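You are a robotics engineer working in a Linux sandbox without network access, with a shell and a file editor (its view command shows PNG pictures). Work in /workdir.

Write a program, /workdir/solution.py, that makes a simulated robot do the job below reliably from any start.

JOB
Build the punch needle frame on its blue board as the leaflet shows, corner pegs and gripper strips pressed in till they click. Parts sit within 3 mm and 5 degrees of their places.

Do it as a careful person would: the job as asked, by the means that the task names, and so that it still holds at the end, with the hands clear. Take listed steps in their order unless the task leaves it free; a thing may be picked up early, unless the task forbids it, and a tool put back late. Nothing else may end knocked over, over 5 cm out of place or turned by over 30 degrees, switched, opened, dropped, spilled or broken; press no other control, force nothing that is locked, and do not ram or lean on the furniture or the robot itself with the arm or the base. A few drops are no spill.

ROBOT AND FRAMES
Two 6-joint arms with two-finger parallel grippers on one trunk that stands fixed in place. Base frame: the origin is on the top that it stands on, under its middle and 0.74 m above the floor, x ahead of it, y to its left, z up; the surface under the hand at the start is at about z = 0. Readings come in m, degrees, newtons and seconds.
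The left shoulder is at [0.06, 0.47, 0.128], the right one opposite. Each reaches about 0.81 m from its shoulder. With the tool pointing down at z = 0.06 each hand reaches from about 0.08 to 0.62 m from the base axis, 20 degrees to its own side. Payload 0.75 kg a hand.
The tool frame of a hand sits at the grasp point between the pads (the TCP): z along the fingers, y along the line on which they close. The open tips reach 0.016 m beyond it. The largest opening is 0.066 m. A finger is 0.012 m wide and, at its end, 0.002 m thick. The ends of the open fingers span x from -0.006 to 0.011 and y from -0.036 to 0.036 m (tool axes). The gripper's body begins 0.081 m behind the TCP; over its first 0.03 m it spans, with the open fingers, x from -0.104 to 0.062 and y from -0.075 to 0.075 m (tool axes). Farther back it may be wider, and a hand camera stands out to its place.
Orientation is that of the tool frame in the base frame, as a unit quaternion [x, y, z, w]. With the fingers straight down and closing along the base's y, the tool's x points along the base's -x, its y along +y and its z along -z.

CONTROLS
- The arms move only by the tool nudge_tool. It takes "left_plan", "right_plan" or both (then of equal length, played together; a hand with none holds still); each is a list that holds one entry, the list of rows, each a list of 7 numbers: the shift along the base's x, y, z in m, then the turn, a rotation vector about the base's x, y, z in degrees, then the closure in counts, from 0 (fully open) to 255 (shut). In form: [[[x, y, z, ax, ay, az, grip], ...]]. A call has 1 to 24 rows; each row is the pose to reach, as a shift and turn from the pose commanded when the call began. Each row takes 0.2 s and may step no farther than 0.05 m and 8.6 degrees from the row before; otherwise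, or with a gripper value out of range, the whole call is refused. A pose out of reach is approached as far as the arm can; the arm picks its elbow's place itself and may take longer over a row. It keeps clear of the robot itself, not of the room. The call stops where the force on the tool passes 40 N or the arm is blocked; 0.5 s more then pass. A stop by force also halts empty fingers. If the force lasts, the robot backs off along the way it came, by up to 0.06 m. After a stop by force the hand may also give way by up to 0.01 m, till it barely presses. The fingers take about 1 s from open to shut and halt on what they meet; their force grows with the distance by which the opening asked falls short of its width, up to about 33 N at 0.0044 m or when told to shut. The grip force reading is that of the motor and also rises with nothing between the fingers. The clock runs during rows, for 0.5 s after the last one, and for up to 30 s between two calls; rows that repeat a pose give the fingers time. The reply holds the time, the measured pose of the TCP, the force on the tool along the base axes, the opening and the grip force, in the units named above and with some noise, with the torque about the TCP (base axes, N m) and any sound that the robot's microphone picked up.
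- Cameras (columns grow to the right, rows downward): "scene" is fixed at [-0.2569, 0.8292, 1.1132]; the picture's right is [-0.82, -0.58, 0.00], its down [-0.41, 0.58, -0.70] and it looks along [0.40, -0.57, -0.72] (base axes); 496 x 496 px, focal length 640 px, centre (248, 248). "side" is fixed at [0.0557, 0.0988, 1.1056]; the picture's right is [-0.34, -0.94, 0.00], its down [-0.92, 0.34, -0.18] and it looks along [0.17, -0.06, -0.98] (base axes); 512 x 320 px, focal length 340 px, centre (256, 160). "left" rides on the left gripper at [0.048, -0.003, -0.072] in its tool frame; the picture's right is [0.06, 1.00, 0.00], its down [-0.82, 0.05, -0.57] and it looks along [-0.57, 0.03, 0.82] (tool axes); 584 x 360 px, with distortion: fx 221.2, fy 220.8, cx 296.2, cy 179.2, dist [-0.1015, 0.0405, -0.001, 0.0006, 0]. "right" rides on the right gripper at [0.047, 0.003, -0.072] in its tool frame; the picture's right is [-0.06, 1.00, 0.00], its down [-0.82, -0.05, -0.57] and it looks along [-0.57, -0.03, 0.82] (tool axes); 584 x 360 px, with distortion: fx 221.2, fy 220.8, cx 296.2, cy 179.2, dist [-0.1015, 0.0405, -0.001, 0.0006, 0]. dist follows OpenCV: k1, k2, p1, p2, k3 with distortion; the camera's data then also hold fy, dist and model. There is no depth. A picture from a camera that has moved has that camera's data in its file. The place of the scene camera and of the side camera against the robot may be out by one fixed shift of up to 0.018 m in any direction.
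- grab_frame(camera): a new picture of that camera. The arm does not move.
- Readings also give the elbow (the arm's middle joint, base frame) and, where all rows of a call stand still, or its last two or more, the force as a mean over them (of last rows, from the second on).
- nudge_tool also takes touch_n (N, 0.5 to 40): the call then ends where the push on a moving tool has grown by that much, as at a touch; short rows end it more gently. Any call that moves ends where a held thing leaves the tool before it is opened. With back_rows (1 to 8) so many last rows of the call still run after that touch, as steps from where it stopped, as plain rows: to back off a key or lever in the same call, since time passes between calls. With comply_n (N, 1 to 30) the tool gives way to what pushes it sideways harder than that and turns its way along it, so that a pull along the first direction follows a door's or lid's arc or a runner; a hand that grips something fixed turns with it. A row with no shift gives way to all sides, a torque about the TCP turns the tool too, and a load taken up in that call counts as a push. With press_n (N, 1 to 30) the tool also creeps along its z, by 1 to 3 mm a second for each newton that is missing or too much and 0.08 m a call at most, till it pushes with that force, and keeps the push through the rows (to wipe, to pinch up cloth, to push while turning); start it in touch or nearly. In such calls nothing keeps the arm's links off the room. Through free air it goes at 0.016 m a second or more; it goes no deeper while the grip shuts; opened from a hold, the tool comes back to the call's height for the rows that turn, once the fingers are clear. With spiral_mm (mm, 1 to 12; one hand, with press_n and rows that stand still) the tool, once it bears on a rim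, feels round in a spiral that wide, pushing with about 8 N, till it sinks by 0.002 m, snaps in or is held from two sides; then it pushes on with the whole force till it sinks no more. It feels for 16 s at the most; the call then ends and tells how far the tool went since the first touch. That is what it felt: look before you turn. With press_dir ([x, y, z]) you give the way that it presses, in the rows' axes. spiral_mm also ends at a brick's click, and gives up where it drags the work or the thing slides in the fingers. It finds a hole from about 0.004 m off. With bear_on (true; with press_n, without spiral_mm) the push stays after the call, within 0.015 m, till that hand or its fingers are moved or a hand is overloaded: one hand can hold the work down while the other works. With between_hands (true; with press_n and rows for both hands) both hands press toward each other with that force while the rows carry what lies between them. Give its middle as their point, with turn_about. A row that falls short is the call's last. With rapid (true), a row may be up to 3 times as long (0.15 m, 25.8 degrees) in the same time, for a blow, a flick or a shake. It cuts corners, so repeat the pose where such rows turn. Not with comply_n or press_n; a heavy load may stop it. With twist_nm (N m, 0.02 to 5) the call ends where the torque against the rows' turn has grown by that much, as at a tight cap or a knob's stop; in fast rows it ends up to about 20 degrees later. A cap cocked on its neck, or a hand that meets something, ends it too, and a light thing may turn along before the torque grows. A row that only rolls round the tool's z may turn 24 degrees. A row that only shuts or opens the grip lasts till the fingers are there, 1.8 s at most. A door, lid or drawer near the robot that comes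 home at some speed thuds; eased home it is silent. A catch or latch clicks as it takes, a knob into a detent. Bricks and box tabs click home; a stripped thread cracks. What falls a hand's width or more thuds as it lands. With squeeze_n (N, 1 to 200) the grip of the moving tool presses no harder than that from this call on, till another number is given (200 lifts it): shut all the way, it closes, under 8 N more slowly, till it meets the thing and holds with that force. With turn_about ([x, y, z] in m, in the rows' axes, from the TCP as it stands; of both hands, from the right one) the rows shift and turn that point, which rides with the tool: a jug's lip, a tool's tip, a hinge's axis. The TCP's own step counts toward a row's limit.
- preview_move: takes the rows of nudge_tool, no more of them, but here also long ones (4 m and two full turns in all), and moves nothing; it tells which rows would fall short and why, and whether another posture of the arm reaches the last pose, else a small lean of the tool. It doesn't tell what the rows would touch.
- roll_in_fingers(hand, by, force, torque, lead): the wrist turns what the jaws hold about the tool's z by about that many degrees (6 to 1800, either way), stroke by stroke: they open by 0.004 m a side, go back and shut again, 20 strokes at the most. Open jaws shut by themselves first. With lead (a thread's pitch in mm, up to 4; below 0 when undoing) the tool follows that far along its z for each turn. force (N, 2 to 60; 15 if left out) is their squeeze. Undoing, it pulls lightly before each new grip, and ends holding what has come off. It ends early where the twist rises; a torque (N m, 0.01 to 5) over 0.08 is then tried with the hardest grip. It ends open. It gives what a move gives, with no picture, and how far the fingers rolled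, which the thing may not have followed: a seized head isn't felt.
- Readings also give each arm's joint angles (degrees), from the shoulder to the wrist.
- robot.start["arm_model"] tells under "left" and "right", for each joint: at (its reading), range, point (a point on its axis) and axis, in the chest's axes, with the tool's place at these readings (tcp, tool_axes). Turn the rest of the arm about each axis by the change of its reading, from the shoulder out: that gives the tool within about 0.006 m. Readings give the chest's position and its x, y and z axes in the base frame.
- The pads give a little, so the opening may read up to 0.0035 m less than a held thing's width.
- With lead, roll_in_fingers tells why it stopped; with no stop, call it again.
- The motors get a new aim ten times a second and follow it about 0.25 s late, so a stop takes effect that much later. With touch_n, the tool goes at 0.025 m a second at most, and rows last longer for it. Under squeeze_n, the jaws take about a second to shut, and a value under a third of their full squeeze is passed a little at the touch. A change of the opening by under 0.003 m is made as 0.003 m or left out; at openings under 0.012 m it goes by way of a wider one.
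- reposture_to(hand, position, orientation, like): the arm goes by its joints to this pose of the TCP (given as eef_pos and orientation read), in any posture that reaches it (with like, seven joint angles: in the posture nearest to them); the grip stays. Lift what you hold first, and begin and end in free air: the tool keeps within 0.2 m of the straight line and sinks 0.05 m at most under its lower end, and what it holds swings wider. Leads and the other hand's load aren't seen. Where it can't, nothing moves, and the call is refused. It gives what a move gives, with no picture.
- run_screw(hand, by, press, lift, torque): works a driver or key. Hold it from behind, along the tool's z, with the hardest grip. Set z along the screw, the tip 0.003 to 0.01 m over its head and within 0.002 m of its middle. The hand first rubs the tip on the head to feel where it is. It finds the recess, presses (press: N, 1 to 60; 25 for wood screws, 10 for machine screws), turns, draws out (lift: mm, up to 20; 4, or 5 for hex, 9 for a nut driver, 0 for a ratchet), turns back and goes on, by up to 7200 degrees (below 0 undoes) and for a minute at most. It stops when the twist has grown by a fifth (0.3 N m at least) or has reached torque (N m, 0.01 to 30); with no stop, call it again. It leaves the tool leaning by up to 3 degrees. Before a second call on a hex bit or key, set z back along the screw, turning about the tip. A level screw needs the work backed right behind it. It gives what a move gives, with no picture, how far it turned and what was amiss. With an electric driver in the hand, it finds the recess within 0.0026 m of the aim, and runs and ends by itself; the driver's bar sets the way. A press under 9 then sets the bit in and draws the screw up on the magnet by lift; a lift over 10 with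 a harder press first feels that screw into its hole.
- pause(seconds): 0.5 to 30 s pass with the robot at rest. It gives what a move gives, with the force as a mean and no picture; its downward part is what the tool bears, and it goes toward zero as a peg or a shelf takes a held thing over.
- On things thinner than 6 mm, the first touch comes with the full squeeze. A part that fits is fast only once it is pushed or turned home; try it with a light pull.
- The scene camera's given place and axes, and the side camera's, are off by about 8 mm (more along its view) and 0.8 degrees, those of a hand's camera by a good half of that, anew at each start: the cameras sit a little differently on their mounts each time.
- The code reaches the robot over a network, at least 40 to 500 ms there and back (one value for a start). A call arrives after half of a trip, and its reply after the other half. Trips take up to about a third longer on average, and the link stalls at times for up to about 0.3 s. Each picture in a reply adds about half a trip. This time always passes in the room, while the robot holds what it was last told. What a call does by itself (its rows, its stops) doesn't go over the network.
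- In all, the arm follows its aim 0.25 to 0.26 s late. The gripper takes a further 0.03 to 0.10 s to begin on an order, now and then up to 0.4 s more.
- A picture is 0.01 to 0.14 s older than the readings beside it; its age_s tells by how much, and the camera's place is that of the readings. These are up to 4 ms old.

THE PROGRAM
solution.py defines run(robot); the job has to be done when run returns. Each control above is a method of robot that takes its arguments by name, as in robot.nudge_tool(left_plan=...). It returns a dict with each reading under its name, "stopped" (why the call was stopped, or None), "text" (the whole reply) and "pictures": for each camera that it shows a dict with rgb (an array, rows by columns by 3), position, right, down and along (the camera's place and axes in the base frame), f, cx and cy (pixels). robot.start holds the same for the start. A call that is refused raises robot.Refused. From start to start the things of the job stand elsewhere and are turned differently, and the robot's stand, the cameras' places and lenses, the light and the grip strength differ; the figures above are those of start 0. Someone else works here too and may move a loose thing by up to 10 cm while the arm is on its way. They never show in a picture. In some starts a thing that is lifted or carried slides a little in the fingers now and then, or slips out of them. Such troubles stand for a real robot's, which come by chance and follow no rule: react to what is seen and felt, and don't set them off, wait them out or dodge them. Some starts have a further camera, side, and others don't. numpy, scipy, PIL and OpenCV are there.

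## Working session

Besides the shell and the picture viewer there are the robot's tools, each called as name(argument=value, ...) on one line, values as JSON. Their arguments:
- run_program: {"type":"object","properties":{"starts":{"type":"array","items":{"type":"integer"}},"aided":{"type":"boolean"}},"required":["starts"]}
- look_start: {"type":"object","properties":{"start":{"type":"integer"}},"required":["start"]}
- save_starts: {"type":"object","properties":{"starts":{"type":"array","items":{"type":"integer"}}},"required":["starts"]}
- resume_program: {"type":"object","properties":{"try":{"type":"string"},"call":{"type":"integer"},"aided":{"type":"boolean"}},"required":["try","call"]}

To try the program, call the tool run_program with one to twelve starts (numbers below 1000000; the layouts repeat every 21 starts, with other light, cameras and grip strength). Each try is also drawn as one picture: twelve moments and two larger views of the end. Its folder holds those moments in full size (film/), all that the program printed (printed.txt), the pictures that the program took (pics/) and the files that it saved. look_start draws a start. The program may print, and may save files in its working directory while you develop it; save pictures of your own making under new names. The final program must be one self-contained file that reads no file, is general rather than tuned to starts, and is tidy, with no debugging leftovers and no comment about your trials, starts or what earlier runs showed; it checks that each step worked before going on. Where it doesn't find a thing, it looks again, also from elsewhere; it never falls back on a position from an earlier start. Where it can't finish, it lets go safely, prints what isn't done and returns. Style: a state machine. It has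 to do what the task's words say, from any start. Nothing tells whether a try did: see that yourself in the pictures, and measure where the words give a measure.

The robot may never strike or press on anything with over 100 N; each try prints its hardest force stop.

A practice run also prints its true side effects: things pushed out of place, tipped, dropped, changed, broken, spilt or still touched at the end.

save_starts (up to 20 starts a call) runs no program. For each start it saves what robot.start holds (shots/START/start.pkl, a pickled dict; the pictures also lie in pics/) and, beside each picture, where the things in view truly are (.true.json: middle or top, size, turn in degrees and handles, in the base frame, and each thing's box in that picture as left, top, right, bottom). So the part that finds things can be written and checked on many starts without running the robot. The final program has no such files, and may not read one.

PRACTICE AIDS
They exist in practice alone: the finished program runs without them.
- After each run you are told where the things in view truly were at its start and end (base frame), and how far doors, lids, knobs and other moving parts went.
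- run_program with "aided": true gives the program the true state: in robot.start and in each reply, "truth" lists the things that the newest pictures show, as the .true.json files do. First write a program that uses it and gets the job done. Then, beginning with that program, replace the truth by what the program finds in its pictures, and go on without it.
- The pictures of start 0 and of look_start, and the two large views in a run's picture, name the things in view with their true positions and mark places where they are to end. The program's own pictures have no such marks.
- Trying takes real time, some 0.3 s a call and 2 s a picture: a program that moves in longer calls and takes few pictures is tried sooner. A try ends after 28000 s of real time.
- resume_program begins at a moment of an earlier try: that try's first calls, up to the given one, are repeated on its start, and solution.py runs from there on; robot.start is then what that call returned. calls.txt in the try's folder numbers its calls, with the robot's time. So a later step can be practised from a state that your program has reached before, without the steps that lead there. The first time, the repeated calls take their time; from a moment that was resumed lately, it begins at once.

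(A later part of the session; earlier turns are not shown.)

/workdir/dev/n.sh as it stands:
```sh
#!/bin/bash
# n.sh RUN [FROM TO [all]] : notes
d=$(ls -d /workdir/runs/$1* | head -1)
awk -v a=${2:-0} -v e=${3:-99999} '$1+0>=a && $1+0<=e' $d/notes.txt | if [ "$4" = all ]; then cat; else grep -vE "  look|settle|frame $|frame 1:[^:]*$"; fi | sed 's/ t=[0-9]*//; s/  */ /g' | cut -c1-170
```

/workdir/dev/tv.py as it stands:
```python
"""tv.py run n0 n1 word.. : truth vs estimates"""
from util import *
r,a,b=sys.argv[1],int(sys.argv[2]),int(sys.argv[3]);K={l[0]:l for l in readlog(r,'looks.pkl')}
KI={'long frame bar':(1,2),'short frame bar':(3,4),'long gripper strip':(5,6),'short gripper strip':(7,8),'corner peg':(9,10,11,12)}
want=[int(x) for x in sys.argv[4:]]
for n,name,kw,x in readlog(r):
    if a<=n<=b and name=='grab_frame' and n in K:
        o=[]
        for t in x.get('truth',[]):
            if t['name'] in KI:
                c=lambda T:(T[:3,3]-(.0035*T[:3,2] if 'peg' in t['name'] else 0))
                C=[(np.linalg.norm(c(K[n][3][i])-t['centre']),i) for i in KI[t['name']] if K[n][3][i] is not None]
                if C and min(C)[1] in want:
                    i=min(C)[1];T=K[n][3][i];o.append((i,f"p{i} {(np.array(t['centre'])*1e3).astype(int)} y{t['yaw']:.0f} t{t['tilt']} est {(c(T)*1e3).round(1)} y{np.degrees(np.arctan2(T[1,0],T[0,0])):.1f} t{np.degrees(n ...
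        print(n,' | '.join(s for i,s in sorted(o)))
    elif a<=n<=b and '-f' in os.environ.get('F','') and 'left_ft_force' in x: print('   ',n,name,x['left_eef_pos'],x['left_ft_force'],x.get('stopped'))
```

run_program(starts=[127,128,130,131,132,134,139,142], aided=true)

```text
start 127: the program ran to its end; ended at 484 s after 368 calls; force stops 0; side effects: none; picture: runs/035_start127/film.png
truly, at the start (base frame, m): long frame bar middle [0.232, 0.395, 0.02], turned -90.0 degrees; short frame bar middle [0.313, 0.392, 0.02], turned 85.0 degrees; short frame bar middle [0.382, 0.385, 0.02], turned -90.0 degrees; long gripper strip middle [0.217, -0.14, 0.015], turned -90.0 degrees; long gripper strip middle [0.275, -0.14, 0.015], turned -90.0 degrees; short gripper strip middle [0.15, -0.02, 0.007], turned -100.0 degrees; short gripper strip middle [0.391, -0.14, 0.015], turned -90.0 degrees; corner peg middle [0.181, -0.136, 0.017], turned 127.0 degrees; corner peg middle [0.165, -0.181, 0.011], turned 143.0 degrees; corner peg middle [0.45, -0.25, 0.017], turned 87.0 degrees; corner peg middle [0.416, -0.308, 0.017], turned 69.0 degrees; long frame bar middle [0.327, 0.031, 0.02], turned 178.0 degrees; frame kit board middle [0.317, 0.105, 0.016], turned -90.0 degrees; frame leaflet middle [0.61, 0.107, 0.133], turned -98.0 degrees; cream napkin middle [0.327, -0.442, 0.022], its own corners [[0.408, -0.372, 0.001], [0.369, -0.493, 0.001], [0.342, -0.557, 0.001], [0.297, -0.387, 0.045]], 24% lying open
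truly, at the end (base frame, m): long frame bar middle [0.217, 0.128, 0.02], turned -90.0 degrees; short frame bar middle [0.264, 0.391, 0.02], turned 60.0 degrees; short frame bar middle [0.382, 0.385, 0.02], turned -90.0 degrees; long gripper strip middle [0.217, -0.14, 0.015], turned -90.0 degrees; long gripper strip middle [0.275, -0.14, 0.015], turned -90.0 degrees; short gripper strip middle [0.15, -0.02, 0.007], turned -100.0 degrees; short gripper strip middle [0.391, -0.14, 0.015], turned -90.0 degrees; corner peg middle [0.181, -0.138, 0.017], turned -153.0 degrees; corner peg middle [0.165, -0.182, 0.011], turned 152.0 degrees; corner peg middle [0.448, -0.252, 0.017], turned 158.0 degrees; corner peg middle [0.414, -0.308, 0.017], turned 139.0 degrees; long frame bar middle [0.376, 0.128, 0.02], turned 90.0 degrees; cream napkin middle [0.327, -0.442, 0.022], its own corners [[0.408, -0.372, 0.001], [0.369, -0.493, 0.001], [0.342, -0.557, 0.001], [0.297, -0.387, 0.045]], 24% lying open; yellow t-shirt middle [0.286, 0.68, 0.032], its own corners (two of the hem, then the upper outer ends) [[0.29, 0.601, 0.001], [0.282, 0.673, 0.001], [0.384, 0.729, 0.001], [0.209, 0.625, 0.001]], the middle of its top edge [0.308, 0.764, 0.005], 20% lying open; frame kit board middle [0.317, 0.105, 0.016], turned -90.0 degrees
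Not done: short bar, short bar, peg, peg, peg, peg, long strip, long strip, short strip, short strip.

start 128: the program ran to its end; ended at 2055 s after 1187 calls; force stops 0; side effects: none; picture: runs/035_start128/film.png
truly, at the start (base frame, m): long frame bar middle [0.232, 0.342, 0.02], turned 97.0 degrees; short frame bar middle [0.307, 0.385, 0.02], turned -90.0 degrees; short frame bar middle [0.415, 0.41, 0.02], turned 101.0 degrees; long gripper strip middle [0.162, -0.315, 0.014], turned 176.0 degrees; long gripper strip middle [0.176, -0.151, 0.015], turned -35.0 degrees; short gripper strip middle [0.333, -0.14, 0.015], turned -90.0 degrees; short gripper strip middle [0.456, -0.175, 0.015], turned -123.0 degrees; corner peg middle [0.199, -0.254, 0.017], turned -164.0 degrees; corner peg middle [0.137, -0.221, 0.009], turned 145.0 degrees; corner peg middle [0.381, -0.313, 0.017], turned 9.0 degrees; corner peg middle [0.31, -0.311, 0.017], turned 167.0 degrees; long frame bar middle [0.33, 0.082, 0.02], turned 76.0 degrees; frame kit board middle [0.317, 0.105, 0.016], turned -90.0 degrees; frame leaflet middle [0.605, 0.114, 0.133], turned -89.0 degrees; cream napkin middle [0.327, -0.442, 0.022], its own corners [[0.408, -0.372, 0.001], [0.369, -0.493, 0.001], [0.342, -0.557, 0.001], [0.297, -0.387, 0.045]], 24% lying open
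truly, at the end (base frame, m): long frame bar middle [0.218, 0.132, 0.02], turned 91.0 degrees; short frame bar middle [0.297, 0.232, 0.02], turned 1.0 degrees; short frame bar middle [0.3, 0.033, 0.02], turned -179.0 degrees; long gripper strip middle [0.378, 0.133, 0.035], turned -89.0 degrees; long gripper strip middle [0.218, 0.132, 0.035], turned 91.0 degrees; short gripper strip middle [0.3, 0.033, 0.035], turned -179.0 degrees; short gripper strip middle [0.297, 0.232, 0.035], turned -179.0 degrees; corner peg middle [0.217, 0.232, 0.029], turned 119.0 degrees; corner peg middle [0.219, 0.032, 0.029], turned -89.0 degrees; corner peg middle [0.377, 0.233, 0.029], turned 77.0 degrees; corner peg middle [0.379, 0.033, 0.029], turned -60.0 degrees; long frame bar middle [0.378, 0.133, 0.02], turned 91.0 degrees; cream napkin middle [0.327, -0.442, 0.022], its own corners [[0.408, -0.372, 0.001], [0.369, -0.493, 0.001], [0.342, -0.557, 0.001], [0.297, -0.387, 0.045]], 24% lying open; yellow t-shirt middle [0.286, 0.68, 0.032], its own corners (two of the hem, then the upper outer ends) [[0.29, 0.601, 0.001], [0.282, 0.673, 0.001], [0.384, 0.729, 0.001], [0.209, 0.625, 0.001]], the middle of its top edge [0.308, 0.764, 0.005], 20% lying open; frame kit board middle [0.317, 0.105, 0.016], turned -90.0 degrees; loom cheek middle [0.38, 0.352, -0.202], turned -90.0 degrees
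The frame is built.

start 130: the program ran to its end; ended at 1621 s after 1135 calls; force stops 0; side effects: frame peg is still touched; picture: runs/035_start130/film.png
truly, at the start (base frame, m): long frame bar middle [0.232, 0.445, 0.02], turned -90.0 degrees; short frame bar middle [0.307, 0.435, 0.02], turned -90.0 degrees; short frame bar middle [0.437, 0.507, 0.02], turned 96.0 degrees; long gripper strip middle [0.015, -0.168, 0.007], turned -64.0 degrees; long gripper strip middle [0.275, -0.09, 0.015], turned -90.0 degrees; short gripper strip middle [0.279, 0.057, 0.015], turned 24.0 degrees; short gripper strip middle [0.43, -0.136, 0.015], turned 47.0 degrees; corner peg middle [0.144, -0.058, 0.009], turned 164.0 degrees; corner peg middle [0.224, -0.198, 0.017], turned 23.0 degrees; corner peg middle [0.41, -0.29, 0.009], turned -94.0 degrees; corner peg middle [0.333, -0.179, 0.017], turned 100.0 degrees; long frame bar middle [0.319, 0.205, 0.02], turned 149.0 degrees; frame kit board middle [0.317, 0.155, 0.016], turned -90.0 degrees; frame leaflet middle [0.593, 0.143, 0.133], turned -89.0 degrees; cream napkin middle [0.327, -0.392, 0.022], its own corners [[0.408, -0.322, 0.001], [0.369, -0.443, 0.001], [0.342, -0.507, 0.001], [0.296, -0.337, 0.046]], 24% lying open
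truly, at the end (base frame, m): long frame bar middle [0.216, 0.16, 0.02], turned -91.0 degrees; short frame bar middle [0.295, 0.059, 0.02], turned -1.0 degrees; short frame bar middle [0.299, 0.259, 0.02], turned 179.0 degrees; long gripper strip middle [0.015, -0.168, 0.007], turned -64.0 degrees; long gripper strip middle [0.275, -0.091, 0.015], turned -90.0 degrees; short gripper strip middle [0.372, 0.393, 0.015], turned 75.0 degrees; short gripper strip middle [0.43, -0.137, 0.015], turned 47.0 degrees; corner peg middle [0.025, 0.057, 0.013], turned -158.0 degrees; corner peg middle [0.378, 0.257, 0.029], turned 68.0 degrees; corner peg middle [0.204, -0.029, 0.016], turned 123.0 degrees; corner peg middle [0.375, 0.057, 0.029], turned -61.0 degrees; long frame bar middle [0.377, 0.157, 0.02], turned 89.0 degrees; cream napkin middle [0.327, -0.392, 0.022], its own corners [[0.408, -0.322, 0.001], [0.369, -0.443, 0.001], [0.342, -0.507, 0.001], [0.297, -0.337, 0.046]], 24% lying open; frame kit board middle [0.317, 0.154, 0.016], turned -90.0 degrees
Not done: peg, peg, long strip, long strip, short strip, short strip.

start 131: the program ran to its end; ended at 1722 s after 1021 calls; force stops 0; side effects: none; picture: runs/035_start131/film.png
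truly, at the start (base frame, m): long frame bar middle [0.125, 0.29, 0.018], turned -1.0 degrees; short frame bar middle [0.307, 0.335, 0.02], turned -90.0 degrees; short frame bar middle [0.382, 0.335, 0.02], turned -90.0 degrees; long gripper strip middle [0.165, -0.277, 0.014], turned -175.0 degrees; long gripper strip middle [0.275, -0.19, 0.015], turned -90.0 degrees; short gripper strip middle [0.281, -0.032, 0.015], turned -163.0 degrees; short gripper strip middle [0.434, -0.283, 0.015], turned 159.0 degrees; corner peg middle [0.154, -0.328, 0.009], turned -67.0 degrees; corner peg middle [0.213, -0.207, 0.017], turned 149.0 degrees; corner peg middle [0.332, -0.282, 0.017], turned -165.0 degrees; corner peg middle [0.38, -0.235, 0.017], turned -118.0 degrees; long frame bar middle [0.308, 0.125, 0.02], turned -165.0 degrees; frame kit board middle [0.317, 0.055, 0.016], turned -90.0 degrees; frame leaflet middle [0.605, 0.019, 0.133], turned -84.0 degrees; cream napkin middle [0.327, -0.492, 0.022], its own corners [[0.408, -0.422, 0.001], [0.369, -0.543, 0.001], [0.342, -0.607, 0.001], [0.297, -0.437, 0.045]], 24% lying open
truly, at the end (base frame, m): long frame bar middle [0.435, -0.092, 0.022], turned 91.0 degrees; short frame bar middle [0.32, 0.434, 0.02], turned -1.0 degrees; short frame bar middle [0.514, -0.191, 0.036], turned 1.0 degrees; long gripper strip middle [0.164, -0.277, 0.014], turned -175.0 degrees; long gripper strip middle [0.275, -0.19, 0.015], turned -90.0 degrees; short gripper strip middle [0.287, -0.045, 0.015], turned -178.0 degrees; short gripper strip middle [0.434, -0.283, 0.015], turned 159.0 degrees; corner peg middle [0.154, -0.328, 0.009], turned -66.0 degrees; corner peg middle [0.226, -0.187, 0.017], turned 149.0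 degrees; corner peg middle [0.43, -0.191, 0.044], turned -133.0 degrees; corner peg middle [0.359, -0.223, 0.017], turned -118.0 degrees; long frame bar middle [0.205, 0.168, 0.02], turned 90.0 degrees; cream napkin middle [0.327, -0.492, 0.022], its own corners [[0.408, -0.422, 0.001], [0.369, -0.543, 0.001], [0.342, -0.607, 0.001], [0.297, -0.437, 0.045]], 24% lying open; yellow t-shirt middle [0.286, 0.63, 0.032], its own corners (two of the hem, then the upper outer ends) [[0.29, 0.551, 0.001], [0.282, 0.623, 0.001], [0.384, 0.679, 0.001], [0.209, 0.575, 0.001]], the middle of its top edge [0.308, 0.714, 0.005], 20% lying open; frame kit board middle [0.317, 0.055, 0.016], turned -90.0 degrees
Not done: long bar, short bar, short bar, peg, peg, peg, peg, long strip, long strip, short strip, short strip.

start 132: the program ran to its end; ended at 3455 s after 1859 calls; force stops 0; side effects: none; picture: runs/035_start132/film.png
truly, at the start (base frame, m): long frame bar middle [0.232, 0.395, 0.02], turned -90.0 degrees; short frame bar middle [0.307, 0.385, 0.02], turned -90.0 degrees; short frame bar middle [0.413, 0.461, 0.02], turned -54.0 degrees; long gripper strip middle [0.187, -0.167, 0.015], turned 71.0 degrees; long gripper strip middle [0.275, -0.14, 0.015], turned -90.0 degrees; short gripper strip middle [0.333, -0.14, 0.015], turned -90.0 degrees; short gripper strip middle [0.473, -0.276, 0.007], turned -88.0 degrees; corner peg middle [0.124, -0.202, 0.009], turned 117.0 degrees; corner peg middle [0.144, -0.326, 0.009], turned -105.0 degrees; corner peg middle [0.423, -0.175, 0.017], turned 179.0 degrees; corner peg middle [0.313, -0.224, 0.017], turned 102.0 degrees; long frame bar middle [0.311, 0.103, 0.02], turned 148.0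 degrees; frame kit board middle [0.317, 0.105, 0.016], turned -90.0 degrees; frame leaflet middle [0.613, 0.112, 0.133], turned -95.0 degrees; cream napkin middle [0.327, -0.442, 0.022], its own corners [[0.408, -0.372, 0.001], [0.369, -0.493, 0.001], [0.342, -0.557, 0.001], [0.297, -0.387, 0.045]], 24% lying open
truly, at the end (base frame, m): long frame bar middle [0.166, 0.085, 0.02], turned -163.0 degrees; short frame bar middle [0.285, 0.037, 0.02], turned -74.0 degrees; short frame bar middle [0.093, -0.02, 0.02], turned -74.0 degrees; long gripper strip middle [0.211, -0.068, 0.035], turned -163.0 degrees; long gripper strip middle [0.166, 0.085, 0.035], turned 17.0 degrees; short gripper strip middle [0.093, -0.02, 0.035], turned 106.0 degrees; short gripper strip middle [0.365, -0.214, 0.015], turned -180.0 degrees; corner peg middle [0.307, -0.04, 0.029], turned -25.0 degrees; corner peg middle [0.262, 0.113, 0.03], turned 47.0 degrees; corner peg middle [0.115, -0.097, 0.03], turned -133.0 degrees; corner peg middle [0.07, 0.057, 0.029], turned 147.0 degrees; long frame bar middle [0.211, -0.068, 0.02], turned 17.0 degrees; cream napkin middle [0.327, -0.442, 0.022], its own corners [[0.408, -0.372, 0.001], [0.369, -0.493, 0.001], [0.342, -0.557, 0.001], [0.297, -0.387, 0.045]], 24% lying open; yellow t-shirt middle [0.286, 0.68, 0.032], its own corners (two of the hem, then the upper outer ends) [[0.29, 0.601, 0.001], [0.282, 0.673, 0.001], [0.384, 0.729, 0.001], [0.209, 0.625, 0.001]], the middle of its top edge [0.308, 0.764, 0.005], 20% lying open; frame kit board middle [0.317, 0.105, 0.016], turned -90.0 degrees
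truly, parts that move: eyelet press die table slides from 0 (shut) to 90 (open) mm: 0 at the start, 0 to 0 on the way, 0 at the end
Not done: long bar, short bar, short bar, peg, peg, peg, peg, long strip, long strip, short strip, short strip.

start 134: the program ran to its end; ended at 3004 s after 1658 calls; force stops 0; side effects: none; picture: runs/035_start134/film.png
truly, at the start (base frame, m): long frame bar middle [0.216, 0.348, 0.02], turned -86.0 degrees; short frame bar middle [0.307, 0.385, 0.02], turned -90.0 degrees; short frame bar middle [0.465, 0.411, 0.02], turned -16.0 degrees; long gripper strip middle [0.16, -0.242, 0.014], turned -145.0 degrees; long gripper strip middle [0.281, -0.19, 0.015], turned 64.0 degrees; short gripper strip middle [0.239, 0.026, 0.015], turned -149.0 degrees; short gripper strip middle [0.4, -0.167, 0.015], turned 137.0 degrees; corner peg middle [0.123, -0.155, 0.009], turned -124.0 degrees; corner peg middle [0.132, -0.319, 0.009], turned -26.0 degrees; corner peg middle [0.429, -0.265, 0.017], turned 92.0 degrees; corner peg middle [0.452, -0.35, 0.009], turned -87.0 degrees; long frame bar middle [0.435, 0.075, 0.02], turned -87.0 degrees; frame kit board middle [0.317, 0.105, 0.016], turned -90.0 degrees; cream napkin middle [0.327, -0.442, 0.022], its own corners [[0.408, -0.372, 0.001], [0.369, -0.493, 0.001], [0.342, -0.557, 0.001], [0.297, -0.387, 0.045]], 24% lying open; frame leaflet middle [0.602, 0.057, 0.133], turned -94.0 degrees
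truly, at the end (base frame, m): long frame bar middle [0.215, 0.13, 0.02], turned 90.0 degrees; short frame bar middle [0.295, 0.231, 0.02], turned 0.0 degrees; short frame bar middle [0.296, 0.031, 0.02], turned 0.0 degrees; long gripper strip middle [0.375, 0.131, 0.035], turned 90.0 degrees; long gripper strip middle [0.215, 0.13, 0.035], turned -90.0 degrees; short gripper strip middle [0.296, 0.031, 0.035], turned 0.0 degrees; short gripper strip middle [0.295, 0.231, 0.035], turned -180.0 degrees; corner peg middle [0.216, 0.03, 0.029], turned -148.0 degrees; corner peg middle [0.376, 0.031, 0.029], turned -28.0 degrees; corner peg middle [0.374, 0.231, 0.029], turned 62.0 degrees; corner peg middle [0.215, 0.23, 0.029], turned 30.0 degrees; long frame bar middle [0.375, 0.131, 0.02], turned -90.0 degrees; cream napkin middle [0.327, -0.442, 0.022], its own corners [[0.408, -0.372, 0.001], [0.369, -0.493, 0.001], [0.342, -0.557, 0.001], [0.297, -0.387, 0.045]], 24% lying open; yellow t-shirt middle [0.286, 0.68, 0.032], its own corners (two of the hem, then the upper outer ends) [[0.29, 0.601, 0.001], [0.282, 0.673, 0.001], [0.384, 0.729, 0.001], [0.209, 0.625, 0.001]], the middle of its top edge [0.308, 0.764, 0.005], 20% lying open; frame kit board middle [0.317, 0.105, 0.016], turned -90.0 degrees
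The frame is built.

start 139: the program ran to its end; ended at 1502 s after 1018 calls; force stops 0; side effects: none; picture: runs/035_start139/film.png
truly, at the start (base frame, m): long frame bar middle [0.2, 0.34, 0.02], turned -105.0 degrees; short frame bar middle [0.307, 0.285, 0.02], turned -90.0 degrees; short frame bar middle [0.398, 0.311, 0.02], turned 64.0 degrees; long gripper strip middle [0.217, -0.24, 0.015], turned -90.0 degrees; long gripper strip middle [0.275, -0.24, 0.015], turned -90.0 degrees; short gripper strip middle [0.341, -0.254, 0.015], turned -80.0 degrees; short gripper strip middle [0.452, -0.265, 0.015], turned -166.0 degrees; corner peg middle [0.145, -0.243, 0.009], turned 37.0 degrees; corner peg middle [0.181, -0.249, 0.017], turned -94.0 degrees; corner peg middle [0.347, -0.429, 0.011], turned -123.0 degrees; corner peg middle [0.407, -0.427, 0.017], turned -124.0 degrees; long frame bar middle [0.331, 0.034, 0.02], turned -130.0 degrees; frame kit board middle [0.317, 0.005, 0.016], turned -90.0 degrees; frame leaflet middle [0.595, 0.021, 0.133], turned -91.0 degrees; cream napkin middle [0.327, -0.542, 0.022], its own corners [[0.408, -0.472, 0.001], [0.369, -0.593, 0.001], [0.342, -0.657, 0.001], [0.297, -0.487, 0.045]], 24% lying open
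truly, at the end (base frame, m): long frame bar middle [0.213, 0.173, 0.02], turned -91.0 degrees; short frame bar middle [0.294, 0.272, 0.02], turned -1.0 degrees; short frame bar middle [0.291, 0.072, 0.02], turned 179.0 degrees; long gripper strip middle [0.213, 0.173, 0.035], turned 89.0 degrees; long gripper strip middle [0.373, 0.171, 0.035], turned -91.0 degrees; short gripper strip middle [0.291, 0.072, 0.035], turned 179.0 degrees; short gripper strip middle [0.294, 0.272, 0.035], turned 179.0 degrees; corner peg middle [0.374, 0.271, 0.029], turned 28.0 degrees; corner peg middle [0.371, 0.071, 0.03], turned -57.0 degrees; corner peg middle [0.214, 0.273, 0.03], turned -153.0 degrees; corner peg middle [0.211, 0.073, 0.029], turned -147.0 degrees; long frame bar middle [0.373, 0.171, 0.02], turned -91.0 degrees; cream napkin middle [0.327, -0.542, 0.022], its own corners [[0.408, -0.472, 0.001], [0.369, -0.593, 0.001], [0.342, -0.657, 0.001], [0.297, -0.487, 0.045]], 24% lying open; yellow t-shirt middle [0.286, 0.58, 0.032], its own corners (two of the hem, then the upper outer ends) [[0.29, 0.501, 0.001], [0.282, 0.573, 0.001], [0.384, 0.629, 0.001], [0.209, 0.525, 0.001]], the middle of its top edge [0.308, 0.664, 0.005], 20% lying open; frame kit board middle [0.317, 0.005, 0.016], turned -90.0 degrees
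The frame is built.

start 142: the program ran to its end; ended at 3137 s after 1596 calls; force stops 2, the hardest at 48 N; side effects: frame short is still touched; picture: runs/035_start142/film.png
truly, at the start (base frame, m): long frame bar middle [0.128, 0.179, 0.017], turned 127.0 degrees; short frame bar middle [0.307, 0.185, 0.02], turned -90.0 degrees; short frame bar middle [0.393, 0.228, 0.02], turned 76.0 degrees; long gripper strip middle [0.231, -0.359, 0.015], turned -84.0 degrees; long gripper strip middle [0.275, -0.34, 0.015], turned -90.0 degrees; short gripper strip middle [0.255, -0.186, 0.015], turned -140.0 degrees; short gripper strip middle [0.436, -0.542, 0.007], turned -2.0 degrees; corner peg middle [0.207, -0.505, 0.017], turned 152.0 degrees; corner peg middle [0.153, -0.34, 0.009], turned -126.0 degrees; corner peg middle [0.291, -0.528, 0.012], turned -84.0 degrees; corner peg middle [0.439, -0.375, 0.017], turned -138.0 degrees; long frame bar middle [0.375, -0.06, 0.02], turned -88.0 degrees; yellow t-shirt middle [0.286, 0.48, 0.032], its own corners (two of the hem, then the upper outer ends) [[0.29, 0.401, 0.001], [0.282, 0.473, 0.001], [0.384, 0.529, 0.001], [0.209, 0.425, 0.001]], the middle of its top edge [0.308, 0.564, 0.005], 20% lying open; cream napkin middle [0.327, -0.642, 0.022], its own corners [[0.408, -0.572, 0.001], [0.369, -0.693, 0.001], [0.342, -0.757, 0.001], [0.296, -0.587, 0.046]], 24% lying open; frame kit board middle [0.317, -0.095, 0.016], turned -90.0 degrees; frame leaflet middle [0.6, -0.138, 0.133], turned -92.0 degrees
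truly, at the end (base frame, m): long frame bar middle [0.431, 0.28, 0.02], turned 90.0 degrees; short frame bar middle [0.132, 0.026, 0.041], turned -150.0 degrees; short frame bar middle [0.228, -0.148, 0.025], turned 29.0 degrees; long gripper strip middle [0.23, -0.358, 0.015], turned -86.0 degrees; long gripper strip middle [0.278, -0.342, 0.015], turned -91.0 degrees; short gripper strip middle [0.255, -0.192, 0.015], turned 176.0 degrees; short gripper strip middle [0.436, -0.542, 0.007], turned -2.0 degrees; corner peg middle [0.424, -0.187, 0.017], turned -159.0 degrees; long frame bar middle [0.111, -0.1, 0.043], turned -62.0 degrees; cream napkin middle [0.327, -0.642, 0.022], its own corners [[0.408, -0.572, 0.001], [0.369, -0.693, 0.001], [0.342, -0.757, 0.001], [0.296, -0.587, 0.046]], 24% lying open; frame kit board middle [0.325, -0.098, 0.016], turned -91.0 degrees; yellow t-shirt middle [0.272, 0.492, 0.03], its own corners (two of the hem, then the upper outer ends) [[0.257, 0.414, 0.001], [0.284, 0.478, 0.001], [0.384, 0.527, 0.001], [0.168, 0.472, 0.001]], the middle of its top edge [0.315, 0.565, 0.005], 21% lying open; frame leaflet middle [0.608, -0.135, 0.133], turned -90.0 degrees
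Not done: long bar, long bar, short bar, short bar, peg, peg, peg, peg, long strip, long strip, short strip, short strip.
```

```bash
cd /workdir; python3 dev/s.py 035
```

```text
035_start127 L1 |50:2L F |108:1L F |161:3L F 
     <187 the short bar is not where it was> F 
     <201 the short bar is not where it was> F 
     <215 the short bar is not where it was> F 
     <229 the short bar is not where it was> F 
     <243 the short bar is not where it was> F 
     <257 the short bar is not where it was> F 
     <271 the short bar is not where it was> F 
     <285 the short bar is not where it was> F 
     <299 the short bar is not where it was> F 
     <313 the short bar is not where it was> F 
     <327 the short bar is not where it was> F 
     <341 the short bar is not where it was> F 
     <355 the short bar is not where it was> S END 368 cpu51
035_start128 L2 |50:1L F |105:2L F |159:3L F 
     <174 the short bar slipped out of the left hand> searchp3 |185:3L F vv nudges3 |257:4L 
     <273 the short bar slipped out of the left hand> searchp4 |282:4L F vv nudges2 |348:12R H F v + |415:10R H F v + |497:9R H F v + |582:11R H F v + |666:5R F v - |712:5L F v - |759:5L F v - presss9 + |832:6R F vvv X |913:6L F v - presss8 + |980:8R F vvv - presss11 + |1078:7R S |1109:7L F v - presss10 + I END 1187 cpu66
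035_start130 L4 |50:2L F |105:8L S |134:1L 
     <138 the long bar is not where it was> checkp1 |147:1L F |196:3L F vv nudges2 |265:4L F vv nudges3 |333:9R H F vvvvvvv - checkp4 lost[4] checkp10 searchp4 presss7 + |586:11R H F vvvv - |717:3L S adjusts1 |779:3L F vv nudges2 presss6 
     <845 the peg is not where it was> checkp11 |855:12R H checkp4 lost[4] S 
     <921 the peg is not where it was> checkp12 |932:4L 
     <949 the fingers missed the short bar> |953:4L 
     <961 the short bar is not where it was> checkp4 lost[4] searchp4 |979:10R H F v - presss5 + |1077:12L 
     <1080 the peg is not where it was> checkp12 checkp11 |1097:11L 
     <1116 the left arm didn't get there: out of reach> 
     <1119 the left arm didn't get there: out of reach> 
     <1122 the left arm didn't get there: out of reach> 
     <1125 the left arm didn't get there: out of reach> 
     <1128 the left arm didn't get there: out of reach> 
     <1131 the left arm didn't get there: out of reach> 
     <1134 the left arm didn't get there: out of reach> S 
     <1135 the left arm didn't get there: out of reach> END 1135 cpu119
035_start131 L5 |50:1L S |75:2L F |125:3L S |151:1L F |207:3L F vv nudges3 |274:4L F vv nudges2 |344:11R H F vvvvvv - |508:3L S checkp4 lost[4] checkp2 checkp1 checkp11 checkp12 |579:4L S |609:1L H 
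     <630 the long bar is not where it was> H 
     <638 the long bar is not where it was> S |654:2L 
     <658 the long bar is not where it was> checkp2 checkp3 lost[3] searchp3 lost[3] searchp3 lost[3] searchp3 lost[3] searchp3 |701:2L F |757:1L H 
     <777 the long bar is not where it was> H 
     <785 the long bar is not where it was> S checkp3 lost[3] searchp3 checkp11 lost[11] searchp11 |827:1R H 
     <850 the long bar is not where it was> H 
     <858 the long bar is not where it was> S checkp8 lost[8] checkp11 lost[8] searchp8 lost[8] checkp3 |907:1R H 
     <932 the long bar is not where it was> H 
     <948 the long bar is not where it was> H 
     <969 a move of the left arm was refused> H 
     <977 the left arm didn't get there: out of reach> H 
     <990 the long bar is not where it was> H 
     <1006 the long bar is not where it was> S END 1021 cpu135
035_start132 L6 |50:2L F |106:1L F |158:3L F vv nudges3 |230:4L F vv nudges2 |298:9R H F v + |373:10R H F v + |444:12R H F vv + |544:11R H F v - presss4 + |641:5R F 
     <662 the right arm didn't get there: out of reach> F v - |705:5L F v - presss9 + |779:6R F v - presss8 + |869:8R F vv - presss11 + |951:7R S |977:5L F v - checkp1 lost[1] checkp3 lost[1] checkp4 lost[1,4] checkp6 lost[1,4,6] checkp8 lost[1] checkp9 lost[1] checkp11 lost[1,11] searchp1 lost[1] checkp8 lost[1] checkp9 lost[1,9] searchp1 lost[1] searchp1 lost[1] checkp11 lost[1,11] searchp1 |1118:1L 
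     <1121 the long bar is not where it was> checkp1 lost[1] checkp9 |1143:1L 
     <1159 the fingers missed the long bar> checkp1 lost[1] searchp1 lost[1] searchp1 lost[1] searchp1 lost[1] searchp1 lost[1] searchp1 lost[1] searchp1 lost[1] searchp1 lost[1] searchp1 lost[1] searchp1 lost[1] searchp1 lost[1] searchp1 lost[1] searchp1 |1260:1L 
     <1264 the long bar is not where it was> checkp1 lost[1] searchp1 lost[1] searchp1 lost[1] searchp1 lost[1] searchp1 lost[1] searchp1 lost[1] searchp1 lost[1] searchp1 lost[1] searchp1 lost[1] searchp1 lost[1] searchp1 lost[1] searchp1 lost[1] searchp1 lost[1] searchp1 lost[1] searchp1 lost[1] searchp1 lost[1] searchp1 |1410:1L 
     <1426 the fingers missed the long bar> |1430:1L 
     <1435 the long bar is not where it was> checkp1 lost[1] searchp1 lost[1] searchp1 lost[1] searchp1 lost[1] searchp1 lost[1] searchp1 lost[1] searchp1 lost[1] searchp1 lost[1] searchp1 lost[1] searchp1 lost[1] searchp1 lost[1] searchp1 lost[1] searchp1 lost[1] searchp1 lost[1] searchp1 lost[1] searchp1 lost[1] searchp1 lost[1] searchp1 lost[1] searchp1 lost[1] searchp1 |1586:1L 
     <1590 the long bar is not where it was> checkp1 lost[1] searchp1 lost[1] searchp1 lost[1] searchp1 lost[1] searchp1 lost[1] searchp1 lost[1] searchp1 lost[1] searchp1 lost[1] searchp1 |1666:1L 
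     <1680 the fingers missed the long bar> checkp1 lost[1] searchp1 lost[1] searchp1 lost[1] searchp1 lost[1] searchp1 lost[1] searchp1 lost[1] searchp1 lost[1] searchp1 |1736:1L 
     <1741 the long bar is not where it was> checkp1 lost[1] searchp1 lost[1] searchp1 lost[1] searchp1 lost[1] searchp1 lost[1] searchp1 |1793:1L H 
     <1816 the long bar is not where it was> S THUD 
     <1822 the long bar slipped out of the left hand> searchp1 lost[1] searchp1 lost[1] searchp1 lost[1] searchp1 lost[1] searchp1 lost[1] searchp1 END 1859 cpu374
035_start134 L8 |50:1L F |100:8L S |127:2L F |178:4L F vv nudges2 |248:3L F vv nudges3 |313:12R H F v + |383:9R H F v + |462:11R S |490:11R H F vv + |573:10R |587:10R S |614:10R H F vvvvvvvv X 
     <790 the peg didn't find its hole> S 
     <806 the peg is not where it was> checkp10 |818:10L 
     <823 the peg is not where it was> checkp10 |833:10R 
     <851 the fingers missed the peg> checkp10 |867:10R H F v + |959:5R F v - |1011:5L F v - presss9 + |1083:6R F v - presss8 + |1168:8L F v - presss11 + |1243:7R S |1273:7L F v - |1327:7L F v - |1377:7L F v - |1426:7L F vvv - |1504:7L F vv - |1579:7L F v - presss10 + I END 1658 cpu99
035_start139 L13 |50:1L F |100:3L S |128:2L F |174:3L F vv nudges3 |236:4L F vv nudges2 |302:12R H F v + |378:10R H F v + |453:11R H F v + |525:9R H F v + |609:5R F v - presss8 + |681:6R S |707:6L F v - presss9 + |794:8R F vvv - presss11 + |903:7R S |930:7L F v - presss10 + I END 1018 cpu59
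035_start142 L16 |49:1L 
     <54 the long bar is not where it was> checkp1 |65:1L F |110:3L S |135:2L F |178:4L F vv nudges2 |245:3L F vv nudges3 |312:11R H F v + |382:12R H F v + |450:10R H F vvv - adjusts1 |612:10R 
     <619 the peg is not where it was> checkp10 |630:12R S !40 
     <652 the right arm didn't get there: stopped in row 2 (right hand): the for> checkp2 lost[2] checkp1 lost[1,2] S !48 
     <681 the right arm didn't get there: stopped in row 5 (right hand): the for> S 
     <689 the peg slipped out of the right hand> checkp3 lost[1,2,3,12] checkp4 lost[1,2,3,4,12] checkp5 lost[1,2,3,4,5,12] checkp6 lost[1,2,3,4,5,6] checkp8 lost[1,2,3,4,5,6,8] checkp10 lost[1,2,3,4,5,6,8,10] checkp11 lost[1,2,3,4,5,6,8,10] searchp1 lost[1,2,3,4,5,6,8,10] searchp1 lost[1,2,3,4,5,6,8,10] searchp1 lost[1,2,3,4,5,6,8,10] searchp1 lost[1,2,3,4,5,6,8,10] searchp1 lost[1,2,3,4,5,6,8,10] searchp1 lost[1,2,3,4,5,6,8] searchp1 lost[1,2,3,4,5,6,8] searchp1 lost[1,2,3,4,5,6,8] searchp1 lost[1,3,5,6,8] checkp12 lost[3,5,8] searchp3 lost[3,5,8] checkp10 lost[5,8] searchp5 lost[8] checkp3 lost[8] checkp6 lost[6,8] checkp10 lost[6,8] searchp6 lost[6,8] searchp6 lost[6,8] searchp6 lost[6,8] searchp6 lost[6,8] searchp6 lost[6,8] searchp6 lost[6,8] searchp6 lost[8] searchp8 lost[8] checkp5 lost[5,8] searchp5 lost[8] checkp6 lost[6,8] searchp6 lost[6,8] searchp6 lost[6,8] searchp6 lost[8] searchp8 lost[8] searchp8 lost[8] searchp8 lost[8] checkp5 lost[5,8] checkp6 lost[5,8] searchp5 lost[8] searchp8 lost[8] searchp8 lost[8] searchp8 checkp5 lost[5] searchp5 |1037:2R H 
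     <1058 the long bar is not where it was> H 
     <1071 the long bar is not where it was> H 
     <1082 the long bar is not where it was> H H 
     <1117 the long bar is not where it was> S checkp1 lost[1] checkp8 checkp10 checkp12 checkp1 lost[1] searchp1 lost[1] searchp1 lost[1] searchp1 checkp12 lost[12] searchp12 lost[12] searchp12 checkp10 lost[10] searchp10 lost[10] searchp10 lost[10] checkp12 |1239:1L 
     <1256 the fingers missed the long bar> checkp1 
     <1269 no way to bring a long bar to its place was found> checkp1 |1279:2R H 
     <1300 the long bar is not where it was> H F checkp2 lost[2] checkp10 lost[2,10] searchp2 |1383:2L H S checkp12 lost[12] searchp12 checkp1 lost[1] checkp11 lost[1] searchp1 lost[1] searchp1 lost[1] searchp1 lost[1] searchp1 lost[1] searchp1 lost[1] searchp1 lost[1] searchp1 lost[1] searchp1 lost[1] searchp1 lost[1] searchp1 lost[1] searchp1 lost[1] searchp1 lost[1] searchp1 lost[1] searchp1 lost[1] searchp1 lost[1] searchp1 |1559:1L F 
     <1587 the long bar is not where it was> S 
     <1596 the long bar is not where it was> END 1596 cpu397
```

```bash
cd /workdir; dev/n.sh 035_start127 158 216 all; cd dev; python3 tv.py 035_start127 160 202 3; cat lk.py
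```

```text
158 look l 0:0.93 6:0.91 8:1.00 7:0.65 12:0.86 11:0.95 2:0.89 1:0.99 5:1.00
161 look l 0:0.96 6:0.88 8:0.96 7:0.89 1:0.98 12:0.96 11:0.91 2:0.97 5:1.00
161 frame 0:[0. 0. 0.] 1:[0.6 0.7 0.2]
161 PICK p3 [left c0.2 o48 g[ 0. 0. -3.] at]
165 look l 0:1.00 3:0.97 4:0.95
169 look l 0:1.00 3:0.99 4:0.96
170 settle 0.65 (1)
171 settle 0.57 (0)
173 take w29.2 [-0.1 0. -1.1 0. -0.1 0. ] (8)
176 look l 0:1.00 3h:1.00 4:0.99
176 frame 1:[0.5 0.7 0.2]
176 FIT s2 p3 [left c0.1 o48 g[-0.3 -0. -4.5] at[0.3 0.23 0.02]]
181 look l 3h:0.58 1:0.95
184 look l 3h:0.73 4:0.95 2:1.00
187 look l 3h:0.56
187 SETBACK the short bar is not where it was
187 RECOVER
192 look l 3h:0.58
192 frame 1:[0.5 0.8 0.2]
192 FIT s2 p3 [left c0.1 o48 g[-0.4 -0. -4.5] at[0.3 0.23 0.02]]
195 look l 1:0.97 3h:0.61
198 look l 1:0.93 2:1.00 4:0.94 3h:0.77
201 look l 3h:0.59
201 SETBACK the short bar is not where it was
201 RECOVER
206 look l 3h:0.59
206 frame 1:[0.6 0.7 0.2]
206 FIT s2 p3 [left c0.1 o48 g[-0.8 -0.1 -4.4] at[0.3 0.23 0.02]]
209 look l 1:0.95 3h:0.63
212 look l 1:0.97 2:1.00 4:0.95 3h:0.90
215 look l 3h:0.58
215 SETBACK the short bar is not where it was
215 RECOVER
161 p3 [313 392  20] y85 t0 est [318.2 391.3  20.1] y84.9 t0.1
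165 p3 [313 392  20] y85 t0 est [318.2 391.3  20. ] y84.9 t0.1
169 p3 [313 392  20] y85 t0 est [318.2 391.3  20. ] y84.9 t0.1
176 p3 [313 392  74] y85 t0 est [318.  390.7  74.2] y85.1 t0.1
181 p3 [225 224  74] y180 t0 est [231.  223.2  74.4] y179.9 t0.2
184 p3 [344 228  73] y180 t0 est [350.9 226.9  74.1] y179.6 t0.6
187 p3 [294 227  65] y-179 t0 est [300.9 226.3  66.1] y-179.5 t0.5
192 p3 [295 227  75] y-179 t0 est [301.1 225.6  75.7] y-179.5 t0.0
195 p3 [225 227  74] y180 t0 est [231.5 226.   74.9] y179.9 t0.4
198 p3 [344 225  72] y180 t0 est [350.6 223.9  72.4] y180.0 t0.2
201 p3 [295 227  67] y180 t1 est [301.1 226.1  67. ] y179.8 t0.5
"""lk.py run n n n [-s scale] [-c x0,y0,x1,y1] [-r raw] : overlays"""
from util import *
A=sys.argv[2:];sc=1.5;crop=None;raw='-r' in A;A=[a for a in A if a!='-r']
if '-s' in A: i=A.index('-s');sc=float(A[i+1]);A=A[:i]+A[i+2:]
if '-c' in A: i=A.index('-c');crop=list(map(int,A[i+1].split(',')));A=A[:i]+A[i+2:]
d=rundir(sys.argv[1]);K={l[0]:l for l in readlog(d,'looks.pkl')}
F=sorted((f for f in glob.glob(d+'/pics/*.png') if not os.path.basename(f).startswith('000_')),key=lambda f:int(os.path.basename(f).split('_')[0]))
G=[n for n,name,kw,r in readlog(d) if name=='grab_frame'];F=dict(zip(G,F[len(F)-len(G):]));ims=[]
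for n in map(int,A):
    n=min(F,key=lambda k:abs(k-n));im=cv2.resize(cv2.imread(F[n]),None,fx=sc,fy=sc,interpolation=cv2.INTER_CUBIC)
    for b,px,ag,q in (K[n][2] if n in K and not raw else []):
        for u,a in zip(px,ag): cv2.circle(im,tuple(((u+.5)*sc).astype(int)),1,(0,255,0) if a else (0,0,255),-1)
        cv2.putText(im,f'{b}:{q:.2f}',tuple((px.mean(0)*sc).astype(int)),0,.45,(255,255,0),1)
    if crop: im=im[int(crop[1]*sc):int(crop[3]*sc),int(crop[0]*sc):int(crop[2]*sc)].copy()
    cv2.putText(im,str(n),(5,20),0,.7,(0,255,255),2);ims.append(im)
sheet(ims,'/workdir/v/a.png',max(1,min(len(ims),1800//ims[0].shape[1])))
```

```bash
cd /workdir; dev/n.sh 035_start130 375 500 all | cut -c1-150
```

```text
378 look r 0:1.00 5:1.00 4:0.91 1:0.86 2:0.98 9h:0.84 11:0.97
380 look l 0:0.94 5:1.00 9h:0.84 7:0.99 6:0.93 10:0.77
383 frame 1:[0.2 0.5 0.2]
383 FIT s7 p9 [left c0.3 o36 g[-1.5 -0.1 0.5] at[0.38 0.07 0.04]]
387 look l 0:1.00 5:1.00 4:0.94 9h:0.81 2:0.96
390 look l 9h:0.77 0:1.00 5:1.00 2:0.95 4:0.92
400 settle 0.96 (10)
403 lower [[0.3, -0.3, -0.7]] F[-4. 5. 7.] (3)
405 look l 9h:0.71 0:1.00 5:0.95 2:0.96 4:0.95
408 look l 9h:0.72 0:1.00 5:1.00 2:0.96 4:0.90
411 look l 9h:0.83 0:1.00 5:0.99 2:0.98 4:0.91
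421 settle 1.37 (10)
424 lower [[1.2, -1.2, 9.6]] F[-4. 6. 19.] (3)
426 look l 9h:0.74 0:1.00 5:0.91 2:0.92 4:0.89
429 look l 9h:0.63 0:1.00 5:0.98 2:0.96 4:0.63 10:0.27
432 look l 9h:0.92 0:1.00 5:0.99 2:0.94 4:0.59 10:0.46
442 settle 1.78 (10)
445 lower [[2.2, -4.4, 7.2]] F[-3. 8. 21.] (3)
447 look l 9h:0.90 0:1.00 5:0.94 2:0.93 4:0.19 10:0.40
450 look l 0:1.00 9h:0.79 5:0.96 2:0.86 4:0.21 10:0.20
453 look l 9h:0.82 0:1.00 5:0.92 2:0.88 4:0.32
463 settle 0.56 (10)
466 lower [[0.9, -0.6, 2.3]] F[-2. 1. 16.] (3)
468 look l 9h:0.73 0:1.00 5:0.96 2:0.87 4:0.46
471 look l 9h:0.74 0:1.00 5:0.92 2:0.84 4:0.55 10:0.21
474 look l 9h:0.78 0:1.00 5:0.95 2:0.88 4:0.39
484 settle 0.38 (10)
487 lower [[0.5, -2.8, 2.2]] F[-3. 4. 14.] (3)
489 look l 9h:0.71 0:1.00 5:0.92 2:0.92 4:0.54
492 look l 9h:0.65 0:1.00 5:0.94 2:0.86 4:0.40 10:0.23
495 look l 9h:0.75 0:1.00 5:0.98 2:0.86 4:0.77
500 settle 0.35 (5)
```

```bash
cd /workdir/dev; python3 lk.py 035_start127 176 187 -s 1.5
```

```text
(no output)
```

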